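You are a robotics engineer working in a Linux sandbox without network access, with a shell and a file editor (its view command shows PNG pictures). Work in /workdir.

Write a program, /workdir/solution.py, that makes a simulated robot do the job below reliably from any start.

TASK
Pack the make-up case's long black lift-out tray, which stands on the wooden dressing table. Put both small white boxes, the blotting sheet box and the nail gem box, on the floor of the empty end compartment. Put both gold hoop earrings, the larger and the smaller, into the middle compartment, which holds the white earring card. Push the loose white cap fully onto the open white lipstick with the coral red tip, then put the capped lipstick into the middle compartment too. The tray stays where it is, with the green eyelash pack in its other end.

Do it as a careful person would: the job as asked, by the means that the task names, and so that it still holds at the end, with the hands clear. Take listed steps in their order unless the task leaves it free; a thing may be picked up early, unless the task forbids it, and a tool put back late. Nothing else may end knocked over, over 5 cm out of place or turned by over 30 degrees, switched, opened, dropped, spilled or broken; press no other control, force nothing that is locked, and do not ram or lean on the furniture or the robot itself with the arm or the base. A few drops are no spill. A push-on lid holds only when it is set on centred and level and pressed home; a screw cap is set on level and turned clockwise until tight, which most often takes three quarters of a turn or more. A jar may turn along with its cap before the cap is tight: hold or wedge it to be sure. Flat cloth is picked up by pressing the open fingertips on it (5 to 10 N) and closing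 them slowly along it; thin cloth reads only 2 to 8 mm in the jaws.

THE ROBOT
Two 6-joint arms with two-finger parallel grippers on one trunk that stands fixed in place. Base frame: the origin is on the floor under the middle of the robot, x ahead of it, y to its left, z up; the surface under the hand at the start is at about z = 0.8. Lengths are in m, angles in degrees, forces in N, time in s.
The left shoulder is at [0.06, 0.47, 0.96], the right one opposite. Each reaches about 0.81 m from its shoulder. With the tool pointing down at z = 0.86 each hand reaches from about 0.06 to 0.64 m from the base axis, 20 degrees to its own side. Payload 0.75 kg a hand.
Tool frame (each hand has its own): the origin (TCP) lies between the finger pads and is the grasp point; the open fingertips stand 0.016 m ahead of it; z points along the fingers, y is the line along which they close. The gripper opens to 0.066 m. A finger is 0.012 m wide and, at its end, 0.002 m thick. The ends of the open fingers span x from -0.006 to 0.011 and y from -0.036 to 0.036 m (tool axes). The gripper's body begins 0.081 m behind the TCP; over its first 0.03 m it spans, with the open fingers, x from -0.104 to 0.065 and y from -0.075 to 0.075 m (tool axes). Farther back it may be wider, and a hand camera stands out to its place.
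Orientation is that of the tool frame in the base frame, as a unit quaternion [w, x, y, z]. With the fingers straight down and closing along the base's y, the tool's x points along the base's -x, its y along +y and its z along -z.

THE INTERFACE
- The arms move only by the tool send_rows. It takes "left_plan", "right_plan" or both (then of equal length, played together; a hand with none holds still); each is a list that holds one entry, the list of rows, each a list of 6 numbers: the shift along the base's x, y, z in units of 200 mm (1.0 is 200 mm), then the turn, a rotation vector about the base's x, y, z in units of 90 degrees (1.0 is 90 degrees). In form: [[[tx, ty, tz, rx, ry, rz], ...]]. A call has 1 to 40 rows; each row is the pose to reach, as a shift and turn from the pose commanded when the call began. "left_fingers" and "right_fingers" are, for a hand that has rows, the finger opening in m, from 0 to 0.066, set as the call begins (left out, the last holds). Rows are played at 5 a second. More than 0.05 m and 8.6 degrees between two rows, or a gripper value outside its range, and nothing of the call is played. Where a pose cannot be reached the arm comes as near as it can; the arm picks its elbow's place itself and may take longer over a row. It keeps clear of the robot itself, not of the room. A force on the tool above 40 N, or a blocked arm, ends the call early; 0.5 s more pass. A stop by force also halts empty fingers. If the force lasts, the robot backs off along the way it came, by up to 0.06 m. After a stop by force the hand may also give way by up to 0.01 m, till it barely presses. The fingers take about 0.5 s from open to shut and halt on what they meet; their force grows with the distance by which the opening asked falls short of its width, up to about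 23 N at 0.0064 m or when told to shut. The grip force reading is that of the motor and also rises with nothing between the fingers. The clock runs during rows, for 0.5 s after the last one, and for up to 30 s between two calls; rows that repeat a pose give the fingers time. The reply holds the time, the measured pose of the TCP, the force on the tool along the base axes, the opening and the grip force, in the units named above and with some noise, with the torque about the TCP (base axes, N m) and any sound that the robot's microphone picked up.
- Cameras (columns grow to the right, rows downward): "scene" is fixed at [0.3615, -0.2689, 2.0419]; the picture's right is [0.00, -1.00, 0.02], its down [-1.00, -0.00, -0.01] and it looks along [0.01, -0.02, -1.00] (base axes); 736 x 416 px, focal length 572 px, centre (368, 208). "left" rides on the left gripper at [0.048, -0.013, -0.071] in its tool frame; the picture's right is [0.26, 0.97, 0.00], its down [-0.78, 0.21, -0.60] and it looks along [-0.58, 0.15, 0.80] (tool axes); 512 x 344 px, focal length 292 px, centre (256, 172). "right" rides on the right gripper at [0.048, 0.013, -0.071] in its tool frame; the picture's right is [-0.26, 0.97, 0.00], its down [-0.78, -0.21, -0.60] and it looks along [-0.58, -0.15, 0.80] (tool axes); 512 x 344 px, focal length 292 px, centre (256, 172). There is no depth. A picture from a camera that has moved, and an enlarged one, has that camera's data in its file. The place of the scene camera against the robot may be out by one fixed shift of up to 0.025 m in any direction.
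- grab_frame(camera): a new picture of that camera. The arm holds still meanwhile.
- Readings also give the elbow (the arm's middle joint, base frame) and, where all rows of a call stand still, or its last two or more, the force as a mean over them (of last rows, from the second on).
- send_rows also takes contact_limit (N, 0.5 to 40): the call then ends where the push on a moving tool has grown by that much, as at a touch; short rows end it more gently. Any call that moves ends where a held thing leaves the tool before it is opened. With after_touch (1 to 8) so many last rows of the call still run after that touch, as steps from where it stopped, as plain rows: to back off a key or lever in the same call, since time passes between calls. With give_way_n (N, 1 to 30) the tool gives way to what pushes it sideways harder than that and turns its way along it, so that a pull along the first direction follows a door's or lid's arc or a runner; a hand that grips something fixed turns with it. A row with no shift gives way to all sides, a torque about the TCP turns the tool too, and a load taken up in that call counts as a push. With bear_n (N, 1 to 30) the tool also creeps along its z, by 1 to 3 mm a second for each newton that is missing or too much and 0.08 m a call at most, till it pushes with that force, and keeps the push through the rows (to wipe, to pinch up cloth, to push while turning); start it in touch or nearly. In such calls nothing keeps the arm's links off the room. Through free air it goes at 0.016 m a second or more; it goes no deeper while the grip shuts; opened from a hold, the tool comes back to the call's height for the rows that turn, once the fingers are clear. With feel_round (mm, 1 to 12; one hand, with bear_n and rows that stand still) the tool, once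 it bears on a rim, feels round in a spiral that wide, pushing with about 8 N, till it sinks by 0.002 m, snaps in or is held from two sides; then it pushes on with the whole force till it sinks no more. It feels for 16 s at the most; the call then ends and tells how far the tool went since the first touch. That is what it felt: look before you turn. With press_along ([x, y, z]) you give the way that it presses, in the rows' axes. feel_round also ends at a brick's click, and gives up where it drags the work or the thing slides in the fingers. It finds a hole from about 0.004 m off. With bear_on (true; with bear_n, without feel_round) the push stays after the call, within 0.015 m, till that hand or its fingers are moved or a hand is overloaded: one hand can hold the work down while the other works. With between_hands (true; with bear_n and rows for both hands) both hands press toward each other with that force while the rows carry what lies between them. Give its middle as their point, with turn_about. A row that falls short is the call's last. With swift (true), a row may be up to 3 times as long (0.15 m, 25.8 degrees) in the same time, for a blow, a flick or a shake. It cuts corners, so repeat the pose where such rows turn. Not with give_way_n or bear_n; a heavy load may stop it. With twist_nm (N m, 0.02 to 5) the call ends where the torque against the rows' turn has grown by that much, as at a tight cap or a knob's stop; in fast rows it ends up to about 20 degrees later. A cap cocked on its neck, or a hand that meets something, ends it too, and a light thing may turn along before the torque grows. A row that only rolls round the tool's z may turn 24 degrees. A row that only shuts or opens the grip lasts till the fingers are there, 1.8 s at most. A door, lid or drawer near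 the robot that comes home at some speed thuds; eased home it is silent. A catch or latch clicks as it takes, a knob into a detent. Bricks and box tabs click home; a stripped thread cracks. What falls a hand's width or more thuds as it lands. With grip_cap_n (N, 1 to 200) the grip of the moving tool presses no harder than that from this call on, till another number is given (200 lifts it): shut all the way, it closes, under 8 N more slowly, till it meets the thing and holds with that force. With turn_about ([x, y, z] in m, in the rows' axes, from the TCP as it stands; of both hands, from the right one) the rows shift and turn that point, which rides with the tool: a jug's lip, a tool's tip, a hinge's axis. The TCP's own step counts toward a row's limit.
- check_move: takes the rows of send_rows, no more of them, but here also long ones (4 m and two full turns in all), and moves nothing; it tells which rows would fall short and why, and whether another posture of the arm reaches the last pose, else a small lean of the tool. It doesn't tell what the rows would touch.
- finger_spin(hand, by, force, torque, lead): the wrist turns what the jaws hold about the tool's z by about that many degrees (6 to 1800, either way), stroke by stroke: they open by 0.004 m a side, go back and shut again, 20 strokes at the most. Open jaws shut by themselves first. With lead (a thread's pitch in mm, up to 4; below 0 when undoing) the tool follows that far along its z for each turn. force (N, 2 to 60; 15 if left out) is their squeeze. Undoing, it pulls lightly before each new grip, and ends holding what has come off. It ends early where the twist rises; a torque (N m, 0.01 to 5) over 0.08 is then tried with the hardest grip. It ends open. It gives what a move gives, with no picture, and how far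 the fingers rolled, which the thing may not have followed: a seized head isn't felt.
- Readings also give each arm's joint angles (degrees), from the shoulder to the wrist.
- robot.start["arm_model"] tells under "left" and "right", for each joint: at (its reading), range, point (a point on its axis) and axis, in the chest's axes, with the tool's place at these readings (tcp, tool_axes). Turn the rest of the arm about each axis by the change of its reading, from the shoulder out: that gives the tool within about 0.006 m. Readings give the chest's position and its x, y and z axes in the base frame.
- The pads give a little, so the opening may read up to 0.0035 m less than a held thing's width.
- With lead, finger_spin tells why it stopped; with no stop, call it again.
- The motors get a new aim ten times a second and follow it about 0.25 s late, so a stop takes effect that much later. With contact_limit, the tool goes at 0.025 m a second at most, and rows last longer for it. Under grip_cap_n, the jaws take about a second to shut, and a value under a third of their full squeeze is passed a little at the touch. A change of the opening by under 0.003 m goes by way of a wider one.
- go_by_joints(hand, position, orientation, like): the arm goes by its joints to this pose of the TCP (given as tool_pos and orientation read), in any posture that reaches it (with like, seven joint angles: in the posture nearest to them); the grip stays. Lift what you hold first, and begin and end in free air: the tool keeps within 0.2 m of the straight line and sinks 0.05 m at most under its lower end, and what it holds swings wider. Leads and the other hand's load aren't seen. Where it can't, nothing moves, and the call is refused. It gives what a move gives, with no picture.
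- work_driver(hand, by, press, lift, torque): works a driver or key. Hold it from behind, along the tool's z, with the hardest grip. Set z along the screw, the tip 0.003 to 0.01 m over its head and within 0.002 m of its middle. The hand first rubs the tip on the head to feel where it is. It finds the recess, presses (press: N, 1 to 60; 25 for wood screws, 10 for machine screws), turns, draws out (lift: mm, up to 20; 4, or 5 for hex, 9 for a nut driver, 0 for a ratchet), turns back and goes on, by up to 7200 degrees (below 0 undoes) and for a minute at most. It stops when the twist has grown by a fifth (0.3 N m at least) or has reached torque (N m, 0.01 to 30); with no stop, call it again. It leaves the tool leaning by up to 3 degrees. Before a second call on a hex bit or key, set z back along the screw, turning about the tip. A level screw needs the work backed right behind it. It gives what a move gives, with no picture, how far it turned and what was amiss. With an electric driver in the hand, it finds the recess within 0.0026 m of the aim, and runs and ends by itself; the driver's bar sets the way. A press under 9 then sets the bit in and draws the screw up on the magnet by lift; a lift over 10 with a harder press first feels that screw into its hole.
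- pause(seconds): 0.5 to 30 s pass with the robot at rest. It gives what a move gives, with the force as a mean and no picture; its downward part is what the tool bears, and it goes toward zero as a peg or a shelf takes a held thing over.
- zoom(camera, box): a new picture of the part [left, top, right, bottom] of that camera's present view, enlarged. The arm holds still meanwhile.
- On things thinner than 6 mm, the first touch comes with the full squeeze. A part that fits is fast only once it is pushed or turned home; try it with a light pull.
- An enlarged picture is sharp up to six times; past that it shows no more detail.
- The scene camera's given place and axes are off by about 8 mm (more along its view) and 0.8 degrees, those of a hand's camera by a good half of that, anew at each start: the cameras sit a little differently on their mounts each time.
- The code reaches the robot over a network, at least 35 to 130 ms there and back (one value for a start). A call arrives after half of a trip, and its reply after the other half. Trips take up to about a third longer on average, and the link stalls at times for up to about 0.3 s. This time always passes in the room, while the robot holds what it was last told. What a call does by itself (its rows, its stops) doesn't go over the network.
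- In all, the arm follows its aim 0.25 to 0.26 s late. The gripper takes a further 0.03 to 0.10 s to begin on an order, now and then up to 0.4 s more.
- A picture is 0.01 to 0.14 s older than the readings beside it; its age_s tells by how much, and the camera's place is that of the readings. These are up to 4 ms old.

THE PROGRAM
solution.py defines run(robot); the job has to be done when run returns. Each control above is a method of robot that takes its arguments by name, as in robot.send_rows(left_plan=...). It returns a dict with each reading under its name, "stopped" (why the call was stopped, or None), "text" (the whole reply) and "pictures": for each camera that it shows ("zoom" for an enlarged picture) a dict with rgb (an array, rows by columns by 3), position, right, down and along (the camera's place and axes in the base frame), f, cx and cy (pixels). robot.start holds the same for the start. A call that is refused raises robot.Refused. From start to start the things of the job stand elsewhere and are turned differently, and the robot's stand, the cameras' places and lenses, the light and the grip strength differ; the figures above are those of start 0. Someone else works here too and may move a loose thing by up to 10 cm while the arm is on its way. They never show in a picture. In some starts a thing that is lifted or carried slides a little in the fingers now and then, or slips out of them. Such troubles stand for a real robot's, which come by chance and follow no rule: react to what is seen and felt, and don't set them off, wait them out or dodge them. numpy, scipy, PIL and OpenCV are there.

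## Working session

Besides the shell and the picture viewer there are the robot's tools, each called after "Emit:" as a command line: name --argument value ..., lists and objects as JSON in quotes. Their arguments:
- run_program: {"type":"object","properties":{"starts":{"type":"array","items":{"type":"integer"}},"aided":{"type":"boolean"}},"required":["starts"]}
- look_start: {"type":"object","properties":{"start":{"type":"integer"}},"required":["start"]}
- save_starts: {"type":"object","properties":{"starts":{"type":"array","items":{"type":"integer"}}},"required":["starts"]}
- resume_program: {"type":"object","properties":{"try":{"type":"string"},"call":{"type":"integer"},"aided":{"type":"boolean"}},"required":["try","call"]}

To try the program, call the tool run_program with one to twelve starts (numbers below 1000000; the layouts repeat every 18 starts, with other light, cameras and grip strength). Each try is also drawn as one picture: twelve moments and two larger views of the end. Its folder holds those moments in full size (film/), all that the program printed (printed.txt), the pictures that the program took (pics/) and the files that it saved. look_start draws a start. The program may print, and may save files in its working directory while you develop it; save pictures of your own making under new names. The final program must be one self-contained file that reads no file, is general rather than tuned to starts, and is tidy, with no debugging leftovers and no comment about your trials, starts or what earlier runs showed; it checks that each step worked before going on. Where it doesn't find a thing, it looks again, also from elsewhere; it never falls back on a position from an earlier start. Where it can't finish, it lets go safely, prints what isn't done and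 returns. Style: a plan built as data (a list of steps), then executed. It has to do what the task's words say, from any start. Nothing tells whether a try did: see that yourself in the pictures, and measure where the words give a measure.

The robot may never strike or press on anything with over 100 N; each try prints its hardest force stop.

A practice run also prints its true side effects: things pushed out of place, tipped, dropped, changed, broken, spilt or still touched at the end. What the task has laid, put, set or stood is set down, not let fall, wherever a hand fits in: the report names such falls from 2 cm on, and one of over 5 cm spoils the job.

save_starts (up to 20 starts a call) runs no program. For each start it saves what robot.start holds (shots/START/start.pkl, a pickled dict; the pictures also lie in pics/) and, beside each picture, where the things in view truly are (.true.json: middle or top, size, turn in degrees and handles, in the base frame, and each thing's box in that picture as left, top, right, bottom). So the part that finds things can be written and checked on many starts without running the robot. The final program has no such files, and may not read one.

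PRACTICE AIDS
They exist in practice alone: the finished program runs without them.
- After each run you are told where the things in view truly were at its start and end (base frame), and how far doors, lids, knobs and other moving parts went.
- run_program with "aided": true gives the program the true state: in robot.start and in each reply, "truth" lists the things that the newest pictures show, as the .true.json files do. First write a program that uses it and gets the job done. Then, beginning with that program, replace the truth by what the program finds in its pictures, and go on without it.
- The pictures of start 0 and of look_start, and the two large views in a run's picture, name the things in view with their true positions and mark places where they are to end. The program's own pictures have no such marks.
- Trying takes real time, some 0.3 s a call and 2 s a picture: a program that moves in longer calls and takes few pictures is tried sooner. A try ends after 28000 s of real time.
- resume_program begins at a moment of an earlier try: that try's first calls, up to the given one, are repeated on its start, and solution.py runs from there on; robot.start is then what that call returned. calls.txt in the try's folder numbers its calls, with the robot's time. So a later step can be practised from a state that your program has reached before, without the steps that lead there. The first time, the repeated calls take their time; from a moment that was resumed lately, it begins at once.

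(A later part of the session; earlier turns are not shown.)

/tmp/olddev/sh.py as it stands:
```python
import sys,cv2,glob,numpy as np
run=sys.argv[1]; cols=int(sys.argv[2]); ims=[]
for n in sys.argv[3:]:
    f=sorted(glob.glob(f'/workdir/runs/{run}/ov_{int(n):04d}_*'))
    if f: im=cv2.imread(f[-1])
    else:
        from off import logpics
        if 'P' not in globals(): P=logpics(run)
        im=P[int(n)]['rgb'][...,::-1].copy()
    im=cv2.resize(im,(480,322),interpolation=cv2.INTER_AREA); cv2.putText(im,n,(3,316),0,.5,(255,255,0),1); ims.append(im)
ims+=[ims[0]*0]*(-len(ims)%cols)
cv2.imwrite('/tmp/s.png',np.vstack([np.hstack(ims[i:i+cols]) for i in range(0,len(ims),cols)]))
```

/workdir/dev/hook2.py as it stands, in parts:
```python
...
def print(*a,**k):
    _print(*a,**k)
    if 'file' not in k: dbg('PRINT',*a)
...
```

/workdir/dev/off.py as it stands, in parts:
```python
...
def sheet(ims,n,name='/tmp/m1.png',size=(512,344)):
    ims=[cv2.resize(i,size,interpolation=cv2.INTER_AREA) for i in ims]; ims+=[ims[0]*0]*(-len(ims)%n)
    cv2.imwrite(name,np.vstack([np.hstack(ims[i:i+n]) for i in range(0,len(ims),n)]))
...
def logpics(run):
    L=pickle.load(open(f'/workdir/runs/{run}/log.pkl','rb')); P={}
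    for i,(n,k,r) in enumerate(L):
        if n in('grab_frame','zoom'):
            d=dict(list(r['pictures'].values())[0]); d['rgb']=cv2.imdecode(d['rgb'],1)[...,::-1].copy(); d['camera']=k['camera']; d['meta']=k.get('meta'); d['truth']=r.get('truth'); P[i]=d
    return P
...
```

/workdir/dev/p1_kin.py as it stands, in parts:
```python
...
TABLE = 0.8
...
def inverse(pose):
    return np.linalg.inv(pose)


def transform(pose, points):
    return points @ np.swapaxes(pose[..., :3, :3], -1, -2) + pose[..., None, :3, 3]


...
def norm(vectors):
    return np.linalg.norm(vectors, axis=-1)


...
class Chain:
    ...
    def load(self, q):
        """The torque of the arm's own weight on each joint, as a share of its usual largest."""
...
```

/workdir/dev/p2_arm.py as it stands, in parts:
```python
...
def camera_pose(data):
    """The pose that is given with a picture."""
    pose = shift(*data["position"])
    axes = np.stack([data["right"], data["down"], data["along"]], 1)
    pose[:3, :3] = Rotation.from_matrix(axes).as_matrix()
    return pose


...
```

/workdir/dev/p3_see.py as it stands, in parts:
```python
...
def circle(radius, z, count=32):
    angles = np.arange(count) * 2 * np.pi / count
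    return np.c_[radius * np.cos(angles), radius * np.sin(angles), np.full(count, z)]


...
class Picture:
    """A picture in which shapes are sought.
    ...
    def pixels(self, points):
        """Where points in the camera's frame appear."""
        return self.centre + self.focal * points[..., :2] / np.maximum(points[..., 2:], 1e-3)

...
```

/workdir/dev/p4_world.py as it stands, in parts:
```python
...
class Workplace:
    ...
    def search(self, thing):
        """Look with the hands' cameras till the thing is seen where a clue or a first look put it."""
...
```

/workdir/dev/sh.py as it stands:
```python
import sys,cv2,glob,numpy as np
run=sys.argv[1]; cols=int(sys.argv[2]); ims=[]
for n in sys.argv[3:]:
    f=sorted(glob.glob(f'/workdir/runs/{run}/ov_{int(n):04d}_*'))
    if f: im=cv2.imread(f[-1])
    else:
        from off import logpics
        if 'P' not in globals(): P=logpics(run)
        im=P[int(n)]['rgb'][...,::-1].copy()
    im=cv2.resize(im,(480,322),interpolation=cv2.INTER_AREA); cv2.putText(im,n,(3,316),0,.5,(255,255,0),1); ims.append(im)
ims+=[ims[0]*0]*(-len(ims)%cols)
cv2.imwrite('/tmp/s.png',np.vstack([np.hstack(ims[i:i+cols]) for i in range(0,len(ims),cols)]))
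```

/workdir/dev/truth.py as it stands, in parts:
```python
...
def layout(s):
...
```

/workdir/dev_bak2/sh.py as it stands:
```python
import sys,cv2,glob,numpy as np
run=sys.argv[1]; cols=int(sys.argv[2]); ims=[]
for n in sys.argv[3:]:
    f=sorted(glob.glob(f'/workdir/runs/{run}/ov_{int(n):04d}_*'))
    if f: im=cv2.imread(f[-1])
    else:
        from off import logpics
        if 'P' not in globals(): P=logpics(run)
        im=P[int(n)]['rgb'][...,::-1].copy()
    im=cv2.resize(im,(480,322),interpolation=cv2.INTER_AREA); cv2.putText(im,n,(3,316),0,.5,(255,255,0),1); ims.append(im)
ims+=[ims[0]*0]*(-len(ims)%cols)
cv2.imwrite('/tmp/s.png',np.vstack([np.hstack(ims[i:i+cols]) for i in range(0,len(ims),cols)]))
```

```bash
cd /workdir/dev; cat > /tmp/a.py <<'E'
import pickle,numpy as np,glob
for run in sorted(glob.glob('/workdir/runs/01[56]_*')):
    L=pickle.load(open(run+'/log.pkl','rb')); out=[]
    for i,(n,k,r) in enumerate(L):
        for s in('left','right'):
            if k.get(s+'_fingers')==0: out.append('%s%.1f/%.0f'%(s[0],r[s+'_opening']*1e3,r[s+'_finger_force']))
    print(run[14:],' '.join(out[:9]))
E
python /tmp/a.py; python sh.py 016_start20 3 229 312 395; cp /tmp/s.png /tmp/s1.png;  python sh.py 016_start34 3 255 262 279; cp /tmp/s.png /tmp/s2.png; python - <<'E'
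import cv2,numpy as np
cv2.imwrite('/tmp/s.png',np.vstack([cv2.imread('/tmp/s1.png'),cv2.imread('/tmp/s2.png')]))
E
```

```text
015_start10 l47.9/25 l0.0/19 l47.9/25 l4.2/25 r4.0/25 r20.1/25
015_start12 l48.1/21 l0.0/16 l47.9/20 r3.7/21 r2.6/21 l4.3/22 r20.1/21
015_start13 l47.9/22 l0.0/17 l47.9/21 l2.6/22 r4.0/22 r20.1/22
015_start15 l46.3/32 l0.0/23 l47.6/33 l2.4/32 r3.7/33 r19.9/33
015_start16 l46.2/32 r45.9/33 r0.0/26 r0.0/26 l47.0/33 r46.6/32 l2.2/33 r14.8/0 r11.8/0
015_start17 l46.2/31 r0.0/26 r0.0/25 r0.0/25 l45.9/30 l2.4/33 r2.4/33 r20.1/33
015_start2 l46.4/30 l0.0/23 l0.0/25 l47.6/32 r3.8/32 l3.7/32 r19.9/32 r19.9/32
015_start3 l47.6/33 r0.0/26 l47.6/33 r2.5/33 l4.2/33 r19.9/33 r19.9/32
015_start4 l47.6/33 l0.0/26 l0.0/26 l47.6/33 l2.4/33 r2.4/33 r20.0/33
015_start5 l46.2/32 l0.0/26 l47.0/32 r2.2/34 l3.3/33 r20.0/33
015_start6 l47.0/28 r46.4/28 r0.0/23 l47.0/28 r47.0/28 l3.5/29 r4.3/29 r20.0/29
015_start9 l47.8/26 r47.8/26 r0.0/18 l47.8/26 r47.8/26 r3.2/26 l2.6/26 r20.0/26
016_start18 r46.7/31 r0.0/23 r47.4/33 r4.1/33 r3.1/33 r20.0/33
016_start19 l47.6/32 l0.0/24 l47.1/31 l3.4/32 r3.9/32 r19.9/32
016_start20 l47.9/26 l0.0/21 l47.9/26 r4.2/27 l2.9/27 r19.9/27 r19.9/27 r19.9/27 r19.9/27
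016_start21 l47.8/30 r0.0/23 l47.8/30 l3.5/30 r2.4/30 r19.9/30 r20.0/30
016_start22 l47.7/28 l0.0/21 l47.7/28 r2.4/28 r2.4/28 l2.4/28
016_start23 l47.6/28 l0.0/22 l0.0/22 l47.9/28 r2.4/28 l2.4/28 r19.9/28
016_start24 l45.7/31 r45.2/32 r0.0/26 l45.4/31 r44.6/32 r44.5/32 r44.3/33 r44.3/33 r44.3/32
016_start25 l47.5/33 l0.0/26 l0.0/23 l47.5/33 l3.0/32 l2.5/33 l20.0/33
016_start26 l48.0/21 l0.0/16 l48.0/21 l2.6/21 r2.6/21 r20.2/21
016_start27 l47.3/33 r47.2/33 r0.0/25 l47.0/32 r47.0/33 r2.3/33 l2.3/33 r20.0/33
016_start28 l47.6/33 l0.0/26 l0.0/23 l47.6/33 l2.4/33 r3.9/33 r19.9/33
016_start34 l47.9/24 r47.9/24 r0.0/19 l47.9/24 r47.9/24 r3.1/24 l2.7/24
```

View /tmp/s.png

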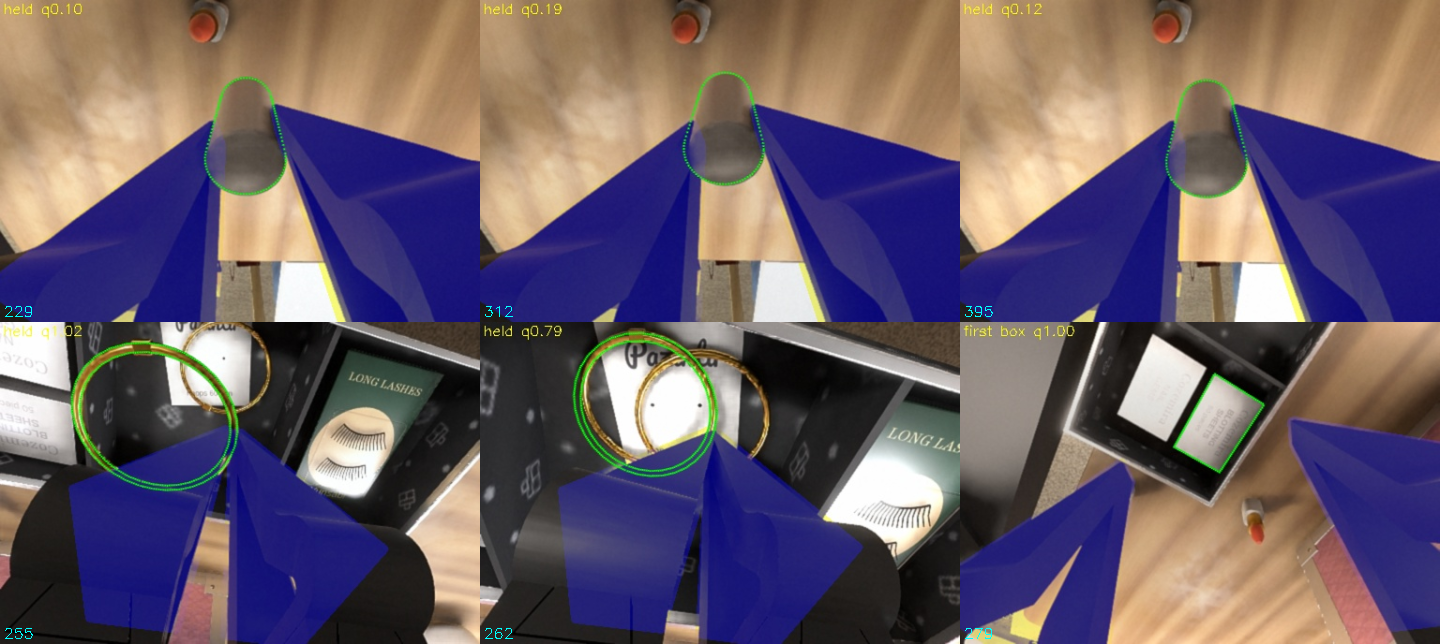

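```bash
cd /workdir/dev; cat truth.py; cat > /tmp/a.py <<'E'
import sys; sys.path.insert(0,'/workdir/dev')
from truth import *
import numpy as np,collections
R=collections.defaultdict(list)
for s in range(18):
    T=layout(s); c=np.array(T['case']['centre'])
    for n,t in T.items():
        if 'size' in t and 'centre' in t and 'case' not in n: R[n].append((*(np.array(t['centre'])-[c[0],c[1],0]),t['centre'][2]+t['size'][2]/2,*t['size'],t['centre'][0],t['centre'][1]))
for n,v in R.items():
    v=np.array(v); 
    if v[0,2]<1.0 and (v[:,3].max()>.84 or 'hoop' in n or 'box' in n): print('%-32s n=%2d dx %.2f..%.2f dy %.2f..%.2f top %.3f size %s x %.2f..%.2f y %.2f..%.2f'%(n,len(v),v[:,0].min(),v[:,0].max(),v[:,1].min(),v[:,1].max(),v[:,3].max(),v[0,4:7].round(3),v[:,7].min(),v[:,7].max(),v[:,8].min(),v[:,8].max()))
print([np.array(layout(s)['case']['centre'][:2]).round(2).tolist() for s in range(18)])
E
python /tmp/a.py
```

```text
import json,pickle,numpy as np
def layout(s):
    T={}
    for c in ('scene','left','right'):
        for x in json.load(open(f'/workdir/shots/{s}/pics/000_{c}.true.json'))['things']:
            n=x['name']
            if n=='hoop earring': n='hoop%d'%round(x['size'][0]*1000)
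            T[n]=x
    if 'lipstick cap' not in T: 
        l=T['make-up case left latch']['centre']; T['lipstick cap']={'centre':[l[0]-.262,l[1]-.166,.823],'yaw':0}
    c=T['lipstick cap']['centre']; T['case']={'centre':[c[0]+.402,c[1]+.168,.965],'yaw':0}
    return T
def start(s): return pickle.load(open(f'/workdir/shots/{s}/start.pkl','rb'))
blotting sheet box               n=18 dx -0.42..-0.27 dy 0.32..0.48 top 0.822 size [0.074 0.05  0.022] x 0.26..0.45 y -0.12..0.76
nail gem box                     n=18 dx -0.33..-0.22 dy 0.31..0.48 top 0.822 size [0.074 0.05  0.022] x 0.34..0.49 y -0.01..0.85
hoop62                           n=18 dx -0.33..-0.08 dy -0.34..-0.19 top 0.803 size [0.062 0.062 0.003] x 0.34..0.65 y -0.72..0.21
hoop60                           n=18 dx -0.24..-0.09 dy 0.20..0.34 top 0.803 size [0.06  0.06  0.003] x 0.43..0.61 y -0.26..0.63
lipstick                         n=18 dx -0.44..-0.22 dy -0.32..-0.11 top 0.866 size [0.02  0.02  0.067] x 0.23..0.47 y -0.72..0.21
lift-out tray                    n=18 dx -0.40..-0.31 dy 0.04..0.17 top 0.852 size [0.356 0.143 0.052] x 0.27..0.40 y -0.38..0.51
lipstick cap                     n=17 dx -0.40..-0.40 dy -0.17..-0.17 top 0.846 size [0.021 0.021 0.047] x 0.27..0.32 y -0.65..0.25
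hair straightener plug           n= 1 dx -0.07..-0.07 dy 1.17..1.17 top 0.971 size [0.036 0.04  0.043] x 0.65..0.65 y 0.69..0.69
rinsing bowl                     n= 2 dx -0.13..-0.13 dy 0.47..0.47 top 0.856 size [0.112 0.109 0.056] x 0.54..0.54 y 0.29..0.34
brow gel cap                     n= 3 dx -0.04..-0.04 dy 0.32..0.32 top 0.855 size [0.015 0.015 0.093] x 0.63..0.68 y 0.19..0.19
[[0.72, -0.48], [0.67, -0.03], [0.67, -0.03], [0.72, 0.02], [0.67, -0.13], [0.67, -0.18], [0.67, -0.13], [0.72, 0.42], [0.72, -0.18], [0.67, -0.08], [0.67, -0.13], [0.72, -0.08], [0.72, -0.13], [0.72, -0.18], [0.72, -0.08], [0.67, -0.13], [0.67, -0.13], [0.67, -0.18]]
```

View /workdir/runs/016_start22/film.png

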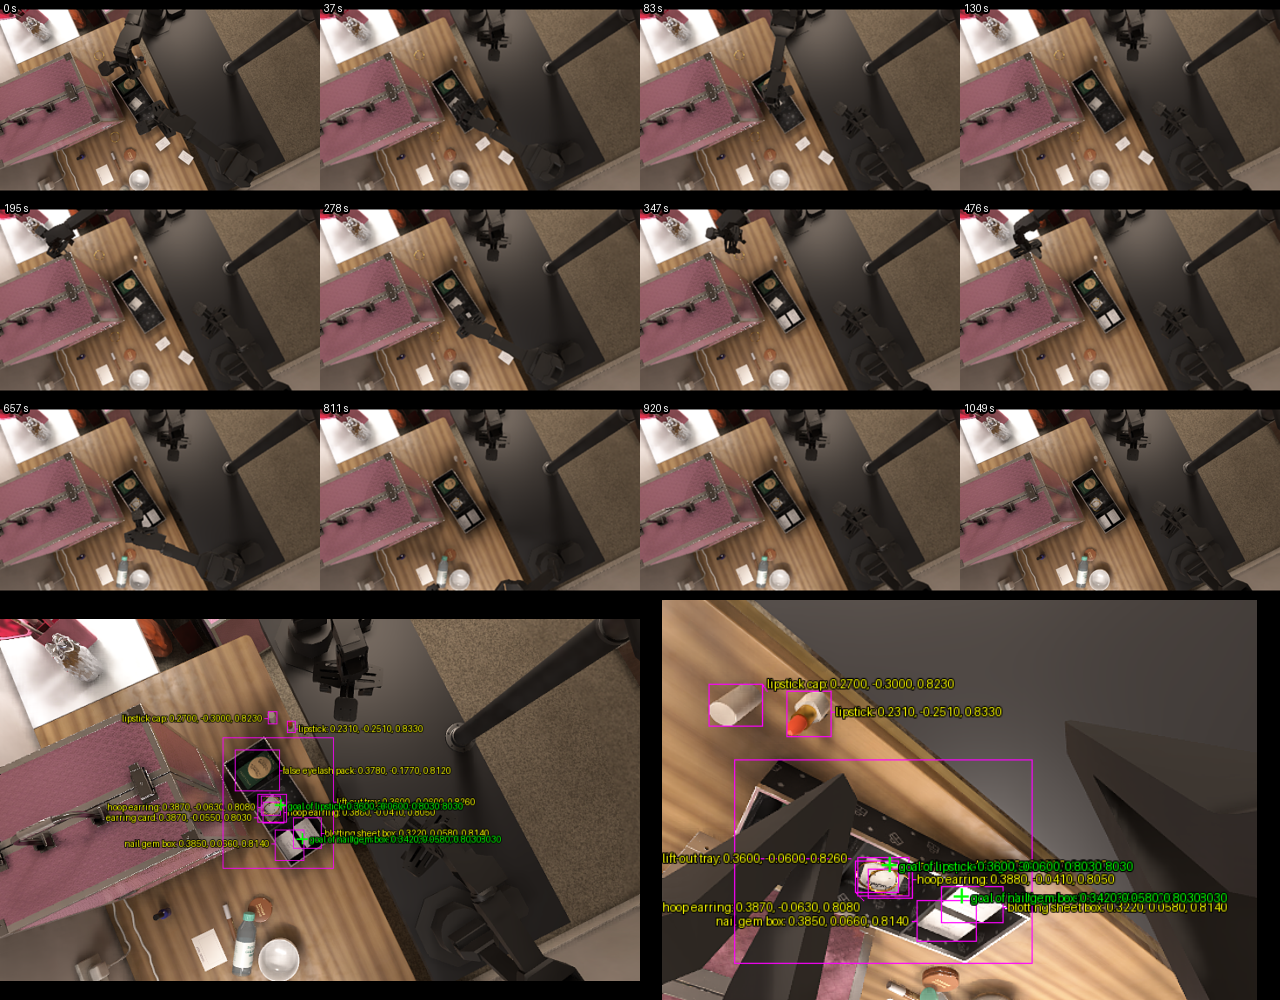

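```bash
cd /workdir/dev; cat > /tmp/a.py <<'E'
import sys; sys.path.insert(0,'/workdir/dev')
from off import *
ims=[]
for run in('016_start22','016_start18'):
    P=logpics(run); k=[i for i,d in P.items() if d['camera']=='scene'][0]; d=P[k]; pic=Picture('scene',d,lambda: camera_pose(d)); im=cv2.resize(d['rgb'][...,::-1],None,fx=1.8,fy=1.8,interpolation=cv2.INTER_CUBIC)
    for x in np.arange(.2,.81,.1):
        for y in np.arange(-1,1.01,.1):
            u=(pic.pixels(transform(inverse(pic.locate()),np.array([[x,y,TABLE]])))[0]+.5)*1.8; cv2.circle(im,(int(u[0]),int(u[1])),2,(0,255,0),-1)
            if abs(x-.2)<.01: cv2.putText(im,'%.1f'%y,(int(u[0])-10,int(u[1])+14),0,.4,(0,255,255),1)
    ims.append(im[20:560])
cv2.imwrite('/tmp/s.png',np.vstack(ims))
E
python /tmp/a.py; grep -il micellar ../shots/*/pics/*.true.json | head -3
```

```text
(no output)
```

View /tmp/s.png

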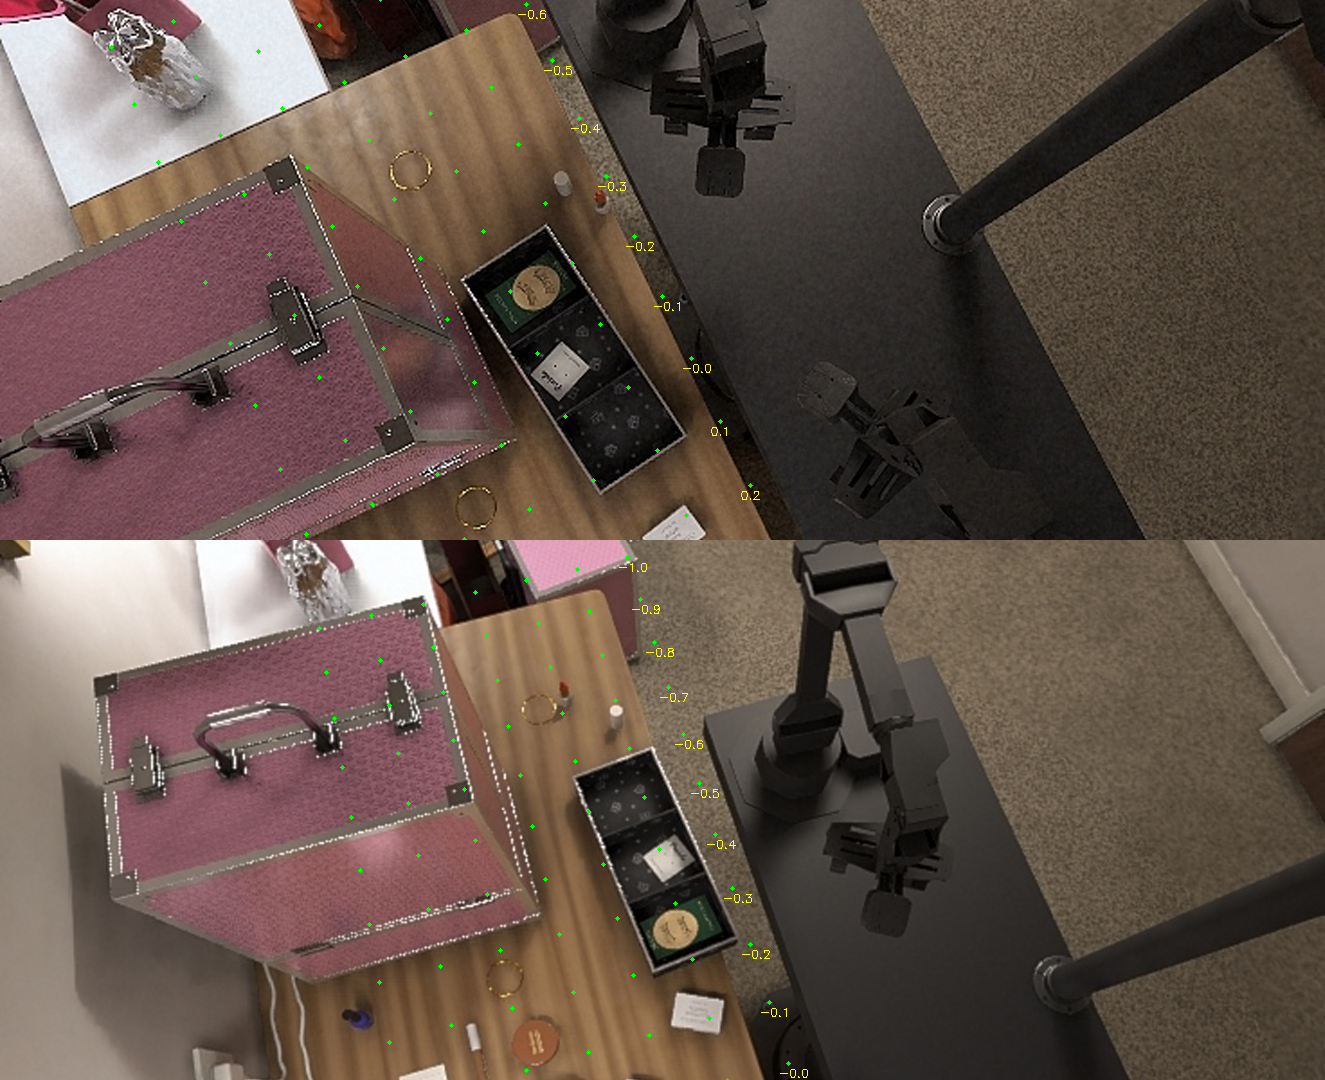

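```bash
cd /workdir/dev; cat > /tmp/a.py <<'E'
import sys; sys.path.insert(0,'/workdir/dev')
from off import *
from truth import *
ims=[]
for run,s in(('016_start19',1),('016_start20',2),('016_start21',3),('016_start23',5),('016_start25',7),('016_start26',8)):
    P=logpics(run); k=[i for i,d in P.items() if d['camera']=='scene'][0]; d=P[k]; pic=Picture('scene',d,lambda: camera_pose(d)); c=np.array(layout(s)['case']['centre'])
    # rectify on the table plane, relative to the case
    X,Y=np.meshgrid(np.arange(.25,-.5,-.002),np.arange(1.05,0,-.002),indexing='ij'); pts=np.stack([X+c[0],Y+c[1],X*0+TABLE],-1).reshape(-1,3)
    u=pic.pixels(transform(inverse(pic.locate()),pts)).reshape(*X.shape,2).astype('f4'); im=cv2.remap(d['rgb'][...,::-1].copy(),u,None,cv2.INTER_CUBIC)
    for x in np.arange(.2,-.5,-.1):
        for y in np.arange(1,0,-.1): cv2.circle(im,(int((1.05-y)/.002),int((.25-x)/.002)),1,(0,255,0),-1)
    cv2.drawMarker(im,(int(.55/.002),int(.25/.002)),(0,255,255)); cv2.putText(im,run+str((pic.locate()[:3,3]-[c[0],c[1],0]).round(2)),(3,14),0,.45,(0,255,255),1); ims.append(im)
sheet(ims,3,'/tmp/s.png',(525,375))
E
python /tmp/a.py
```

```text
(no output)
```

View /tmp/s.png

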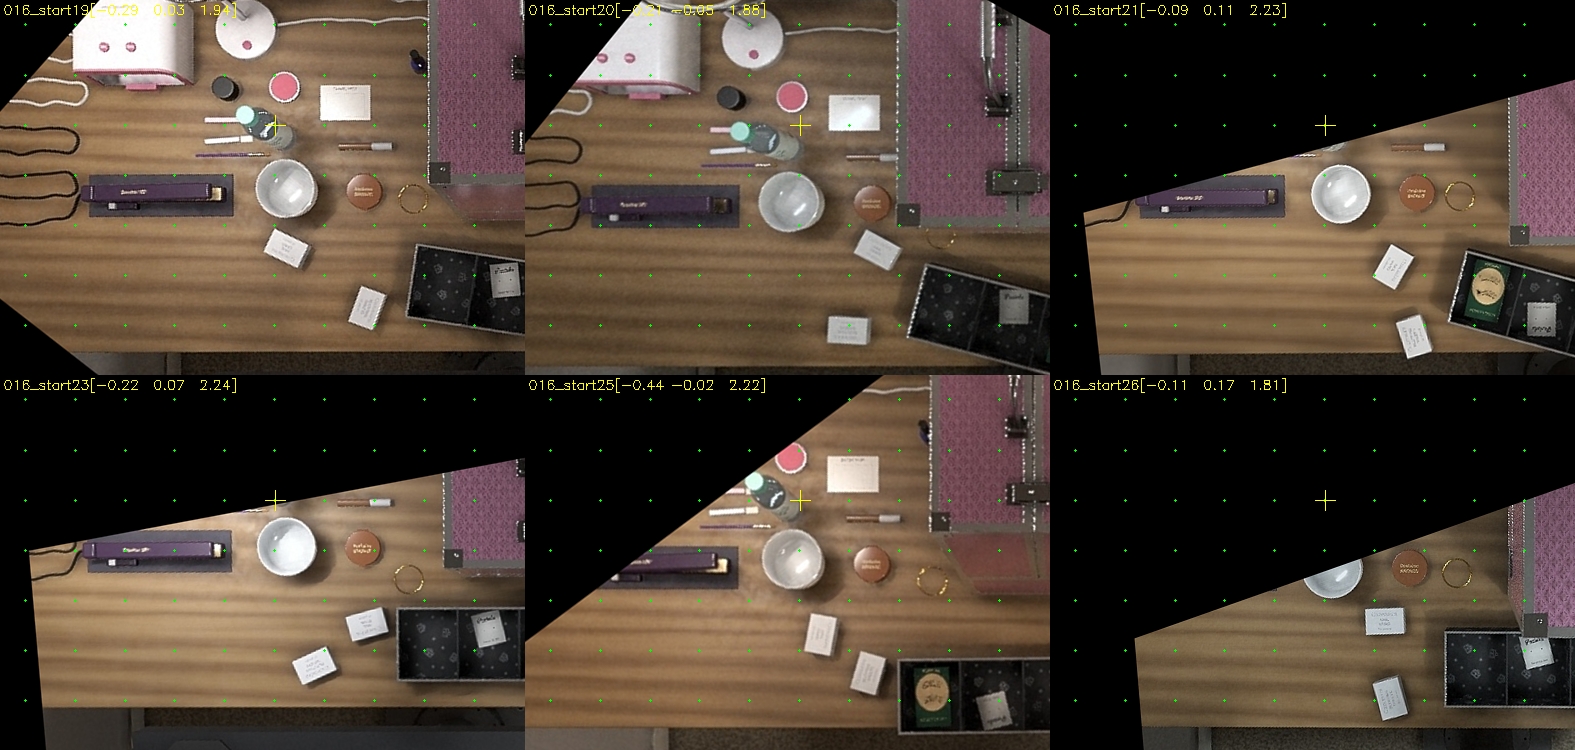

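```bash
cd /workdir/runs; for s in 23 25 26; do echo "== $s"; grep -B4 -A9 -m1 "isn't seen where" 016_start$s/debug.txt | grep -E "obs|sight" | cut -c1-170; done; echo; grep -B6 -A3 -m1 "left the tool" 016_start22/debug.txt | cut -c1-180;  grep -B3 -A3 -m1 "left the tool" 015_start12/debug.txt | cut -c1-180; cat > /tmp/a.py <<'E'
import pickle,numpy as np,glob
for run in('015_start12','016_start22','016_start34','015_start10'):
    L=pickle.load(open('/workdir/runs/'+run+'/log.pkl','rb'))
    for i,(n,k,r) in enumerate(L):
        if r.get('stopped') and 'left the tool' in r['stopped']:
            s='left' if 'left hand' in r['stopped'] else 'right'
            for j in (i-2,i-1,i,i+1):
                rr=L[j][2]; print(run,j,L[j][0],rr.get('time'),rr.get(s+'_tool_pos'),rr.get(s+'_opening'),rr.get(s+'_finger_force'),rr.get('heard'),[(t['centre'],t.get('tilt')) for t in rr.get('truth',[]) if ('hoop' in t['name'] or 'k cap' in t['name']) and rr.get(s+'_tool_pos') and np.linalg.norm(np.array(t['centre'][:2])-rr[s+'_tool_pos'][:2])<.1])
E
python /tmp/a.py; grep -h "ease" 016_*/debug.txt | wc -l;  grep -h -B0 -A2 "ease" 016_*/debug.txt | cut -c1-120 | head -12
```

```text
== 23
[135 212]   obs left second box OK 1.00/0.60 moved [ 0.1  0.1 -0. ] at [389.3 138.8 800. ] err [ 1.3 -2.2  0. ] tyaw 106.0 yaw 105.2
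[137 214]   obs left second box NO 0.00/0.64 moved [-0. -0.  0.] at [389.3 138.8 800. ] err [ 51.3 -33.2   0. ] tyaw 99.0 yaw 105.2
[140 219]   sightings first box left [('0.99/1.00', 391.0, 15.0, 802.0), ('0.15/0.69', 362.0, -69.0, 804.0)]
[140 219]   obs left first box OK 0.99/1.00 moved [-0.   0.8 -0. ] at [390.5  15.2 803. ] err [ 0.5 -1.8  0. ] tyaw 90.0 yaw 89.8
== 25
[72 125]   obs left tray OK 1.00/0.28 moved [0.2 0.2 0.1] at [333.9 515.1 800. ] err [ 2.9  3.1 -0.8] tyaw 91.0 yaw 90.6
[76 130]   obs left first box NO 0.09/0.77 moved [-0.  0.  0.] at [347.1 396.1 803. ] err [31.1 -8.9  0. ] tyaw 91.0 yaw 90.6
[80 134]   sightings first box left [('0.83/0.86', 319.0, 406.0, 802.0), ('0.29/0.85', 376.0, 410.0, 798.0)]
[83 142]   sightings first box left [('0.99/1.00', 318.0, 407.0, 802.0), ('0.43/0.69', 246.0, 416.0, 801.0), ('0.10/0.25', 364.0, 372.0, 803.0)]
[83 142]   obs left first box OK 0.99/1.00 moved [-0.3 -0.3 -0. ] at [318.2 406.8 803. ] err [2.2 1.8 0. ] tyaw 91.0 yaw 90.8
== 26
[125 207]   obs left second box OK 1.00/0.53 moved [0.2 0.1 0. ] at [491.9 192.  800. ] err [ 5.9 -5.   0. ] tyaw -88.0 yaw 91.4
[127 209]   obs left second box NO 0.00/0.68 moved [-0. -0.  0.] at [491.9 192.  800. ] err [ 41.9 -51.    0. ] tyaw -84.0 yaw 91.4
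[131 216]   sightings first box right [('0.98/1.00', 446.0, 14.0, 802.0), ('0.20/1.00', 573.0, 141.0, 802.0)]
[131 216]   obs right first box OK 0.98/1.00 moved [-0.3  0.6 -0.1] at [445.   13.7 803. ] err [ 6.  -4.3  0. ] tyaw -92.0 yaw 87.7

[204 352]   obs right first hoop OK 1.03/0.91 moved [-0.1  0.1 -0. ] at [ 465.9 -420.6  800. ] err [-0.1  3.4 -1.3] tyaw 179.0 yaw -0.0
[205 353]     fingers 0.022 -> 0.022 z 830.1
[209 358]     ease -13.6 F [-5.7, -1.0, -1.8]
[209 358]     lower [-0.4 -0.4  1.4] [ 0.2 -0.  -0.1] z 798.4 F [-5.7, -1.0, -1.8]
[210 359]     fingers 0 -> 0.0024 z 799.0
[212 361]   held first hoop 1.06/0.59 slid [-0.4  0.7  0.8] [ 1.  -0.3 -0.2] open 0.0024 | nominal err [-0.8  2.7 -1.6] tyaw 179.0 yaw 15.0 tilt 2 vs 1
[213 363] STOP stopped in row 7 (right hand): the held thing left the tool; the commanded pose is now the measured one
[213 363] SOUND heard: thud
[213 363] TROUBLE in put_in_tray stopped in row 7 (right hand): the held thing left the tool; the commanded pose is now the measured one
[213 363] PRINT While trying to put the first hoop into the middle compartment: stopped in row 7 (right hand): the held thing left the tool; the commanded pose is now the measured 
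[149 248]     fingers 0.022 -> 0.0218 z 830.8
[152 252]     lower [0.4 0.5 3.9] [ 0.1  0.  -0.1] z 802.2 F [-9.1, -0.4, 7.7]
[153 253]     fingers 0 -> 0.0037 z 802.5
[154 255] STOP stopped in row 8 (right hand): the held thing left the tool; the commanded pose is now the measured one
[154 255] TROUBLE in pick_up stopped in row 8 (right hand): the held thing left the tool; the commanded pose is now the measured one
[154 255] TROUBLE in put_in_tray stopped in row 8 (right hand): the held thing left the tool; the commanded pose is now the measured one
[154 255] PRINT While trying to put the first hoop into the middle compartment: stopped in row 8 (right hand): the held thing left the tool; the commanded pose is now the measured 
015_start12 152 send_rows 251.5 [0.6531, -0.37, 0.8138] 0.0214 0.1 None [([0.645, -0.345, 0.802], 0)]
015_start12 153 send_rows 252.7 [0.6545, -0.3727, 0.814] 0.0037 20.9 None [([0.645, -0.348, 0.802], 0)]
015_start12 154 send_rows 255.1 [0.655, -0.374, 0.9063] 0.0 16.2 None [([0.639, -0.349, 0.802], 0)]
015_start12 155 grab_frame None None None None None []
016_start22 211 send_rows 360.7 [0.4701, -0.3957, 0.9159] 0.0024 28.2 None [([0.475, -0.424, 0.901], 2)]
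016_start22 212 grab_frame None None None None None []
016_start22 213 send_rows 363.0 [0.3189, -0.3425, 0.9525] 0.0 21.1 thud [([0.32, -0.38, 0.802], 0), ([0.27, -0.3, 0.823], 0)]
016_start22 214 grab_frame None None None None None []
016_start34 259 send_rows 362.8 [0.2511, -0.0496, 0.8541] 0.0027 24.3 None [([0.25, -0.054, 0.805], 0), ([0.25, -0.078, 0.839], 0)]
016_start34 260 send_rows 364.0 [0.2507, -0.0487, 0.8443] 0.0 18.4 None [([0.25, -0.054, 0.805], 0), ([0.25, -0.078, 0.808], 6)]
016_start34 261 send_rows 364.7 [0.2506, -0.0487, 0.8432] 0.0 18.0 None [([0.25, -0.054, 0.805], 0), ([0.25, -0.078, 0.808], 6)]
016_start34 262 grab_frame None None None None None []
015_start10 255 send_rows 400.8 [0.4879, -0.8157, 0.9218] 0.0198 24.8 None [([0.499, -0.82, 0.898], 47)]
015_start10 256 grab_frame None None None None None []
015_start10 257 send_rows 404.6 [0.3591, -0.2904, 0.9249] 0.0 20.3 thud []
015_start10 258 send_rows 406.7 [0.4537, -0.4182, 0.96] 0.0 19.2 thud []
7
[321 505]     ease -16.8 F [-1.9, -2.8, 0.9]
[321 505]     lower [-0.2  1.2  3.4] [ 0.7  0.3 -0.8] z 827.1 F [-1.9, -2.8, 0.9]
[321 505] let_go right
--
[162 259]     ease -17.4 F [2.7, -6.7, 5.6]
[162 259]     lower [ 1.9 -3.9 11.6] [-1.1 -0.8 -0.3] z 822.1 F [2.7, -6.7, 5.6]
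[162 259] let_go left
--
[209 358]     ease -13.6 F [-5.7, -1.0, -1.8]
[209 358]     lower [-0.4 -0.4  1.4] [ 0.2 -0.  -0.1] z 798.4 F [-5.7, -1.0, -1.8]
[210 359]     fingers 0 -> 0.0024 z 799.0
--
```

```bash
cd /workdir/runs; f=$(grep -l "\[162 259\]     ease" 016_*/debug.txt); echo $f; grep -B5 -A8 "\[162 259\]     ease" $f | cut -c1-180; echo; grep -h " held " 016_*/debug.txt | awk '{print}' | python3 -c "
import sys,re
import numpy as np
for l in sys.stdin:
    m=re.search(r'nominal err \[(.*?)\].*tilt (\d+) vs (\d+)',l)
    if m:
        e=np.array(m[1].split(),float)
        if abs(e[2])>3.2 or abs(int(m[2])-int(m[3]))>3: print(l[:175].rstrip())
"
```

```text
016_start21/debug.txt
[149 242]     lower [-0.2 -0.8  0.2] [-0.  -0.3 -0.6] z 809.2 F [3.2, -0.7, 6.8]
[150 243]     fingers 0 -> 0.0478 z 808.5
[152 245]   held second box 0.96/0.66 slid [-2.3  0.5  2.5] [-0.2  0.2 -0.6] open 0.0478 | nominal err [-0.8  4.3  0.2] tyaw 150.0 yaw -30.4 tilt 1 vs 0
[154 248]   held second box 0.78/0.64 slid [-0.3  0.6  4.6] [1.2 3.8 0.3] open 0.0478 | nominal err [4.1 2.4 3.7] tyaw 74.0 yaw -105.3 tilt 1 vs 1
[155 251]     settle [-0.   1.3 -0.2] [-0.1 -0.4  0.1] z 871.2 F [2.5, -4.7, 5.7]
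[162 259]     ease -17.4 F [2.7, -6.7, 5.6]
[162 259]     lower [ 1.9 -3.9 11.6] [-1.1 -0.8 -0.3] z 822.1 F [2.7, -6.7, 5.6]
[162 259] let_go left
[163 260]     fingers 0.054 -> 0.0538 z 822.0
[165 263]     fingers 0.066 -> 0.0658 z 930.3
[165 263] search second box
[167 265]   sightings second box left [('0.95/1.00', 319.0, -12.0, 802.0), ('0.55/0.66', 381.0, -4.0, 804.0), ('0.27/0.60', 243.0, -5.0, 802.0)]
[167 265]   obs left second box OK 0.95/1.00 moved [ 0.2  0.  -0. ] at [318.8 -11.9 803. ] err [3.8 3.1 0. ] tyaw 75.0 yaw 75.3
[167 265]   in first box True [-122.2  -39.1    3. ] 0.2

[214 307]   held lipstick 0.78/0.57 slid [0.2 0.1 0.4] [-1.1  2.8  0.1] open 0.02 | nominal err [-2.3  2.2  3.6] tyaw -20.0 yaw 6.0 tilt 1 vs 1
[229 336]   held lipstick 0.46/0.65 slid [2.6 0.8 6.1] [-1.7  3.6  0. ] open 0.0199 | nominal err [-1.7  1.8  3.4] tyaw 20.0 yaw 66.5 tilt 1 vs 0
[154 248]   held second box 0.78/0.64 slid [-0.3  0.6  4.6] [1.2 3.8 0.3] open 0.0478 | nominal err [4.1 2.4 3.7] tyaw 74.0 yaw -105.3 tilt 1 vs 1
[211 328]   held second hoop 0.97/0.62 slid [ 3.9 -0.8 -3.5] [-2.3  2.2  0.2] open 0.0024 | nominal err [ 5.9  8.6 -4.2] tyaw 73.0 yaw 59.6 tilt 1 vs 1
[131 258]   held first box 1.00/0.59 slid [-0.7  0.3  5.4] [ 1.2 -0.8 -0.2] open 0.0477 | nominal err [-4.1  2.8  4.8] tyaw 12.0 yaw 12.8 tilt 0 vs 0
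[133 262]   held first box 0.93/0.52 slid [1.8 0.8 4.1] [-0.6 -4.  -1. ] open 0.0477 | nominal err [-4.6  3.3  3.7] tyaw -82.0 yaw -81.2 tilt 1 vs 1
[214 363]   held first hoop 0.05/0.66 slid [4.8 0.  1.4] [-0.  -2.3  0.2] open 0.0 | nominal err [ 10.8  13.  135.4] tyaw -166.0 yaw 31.7 tilt 0 vs 1
[145 235]   held first hoop 1.08/0.66 slid [ 4.5 -0.8 -1.5] [  0.9 -13.    0.8] open 0.003 | nominal err [ 2.4  0.7 -3.4] tyaw -54.0 yaw -164.9 tilt 5 vs 0
[148 243]   held first hoop 1.09/0.65 slid [ 4.5 -0.4 -2.4] [ 0.3 -8.3  0.1] open 0.003 | nominal err [ 3.8  0.6 -3.1] tyaw 111.0 yaw 0.8 tilt 5 vs 0
[226 339]   held lipstick 0.81/0.57 slid [ 0.4 -0.   0.1] [ 1.1  3.8 -0. ] open 0.0198 | nominal err [2.5 0.2 3.3] tyaw 24.0 yaw 0.3 tilt 1 vs 0
[206 298]   held second hoop 1.19/0.57 slid [ 0.2  0.5 -3.1] [0.3 0.2 0.2] open 0.0039 | nominal err [-2.6  2.  -3.9] tyaw 76.0 yaw 40.5 tilt 0 vs 0
[87 148]   held first box 0.71/0.77 slid [-1.9  0.4  7.8] [ 0.2  0.9 -0. ] open 0.0479 | nominal err [-1.1 -2.2  6.3] tyaw -38.0 yaw -38.6 tilt 2 vs 1
[89 152]   held first box 0.84/0.73 slid [-0.7 -0.   6.3] [ 0.   1.6 -0.6] open 0.0479 | nominal err [-5.   0.6  5.6] tyaw -89.0 yaw -89.2 tilt 1 vs 0
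[194 282]   held second box 0.79/0.81 slid [ 0.2 -0.2  6.5] [-0.9  1.  -0.5] open 0.0479 | nominal err [-3.3  0.3  8.8] tyaw -89.0 yaw 90.5 tilt 0 vs 0
[262 365]   held second hoop 0.79/0.70 slid [-1.8  0.6 16.2] [-1.7 -9.7 -0.4] open 0.0 | nominal err [-4.  -1.  19.2] tyaw -164.0 yaw 0.5 tilt 0 vs 0
```

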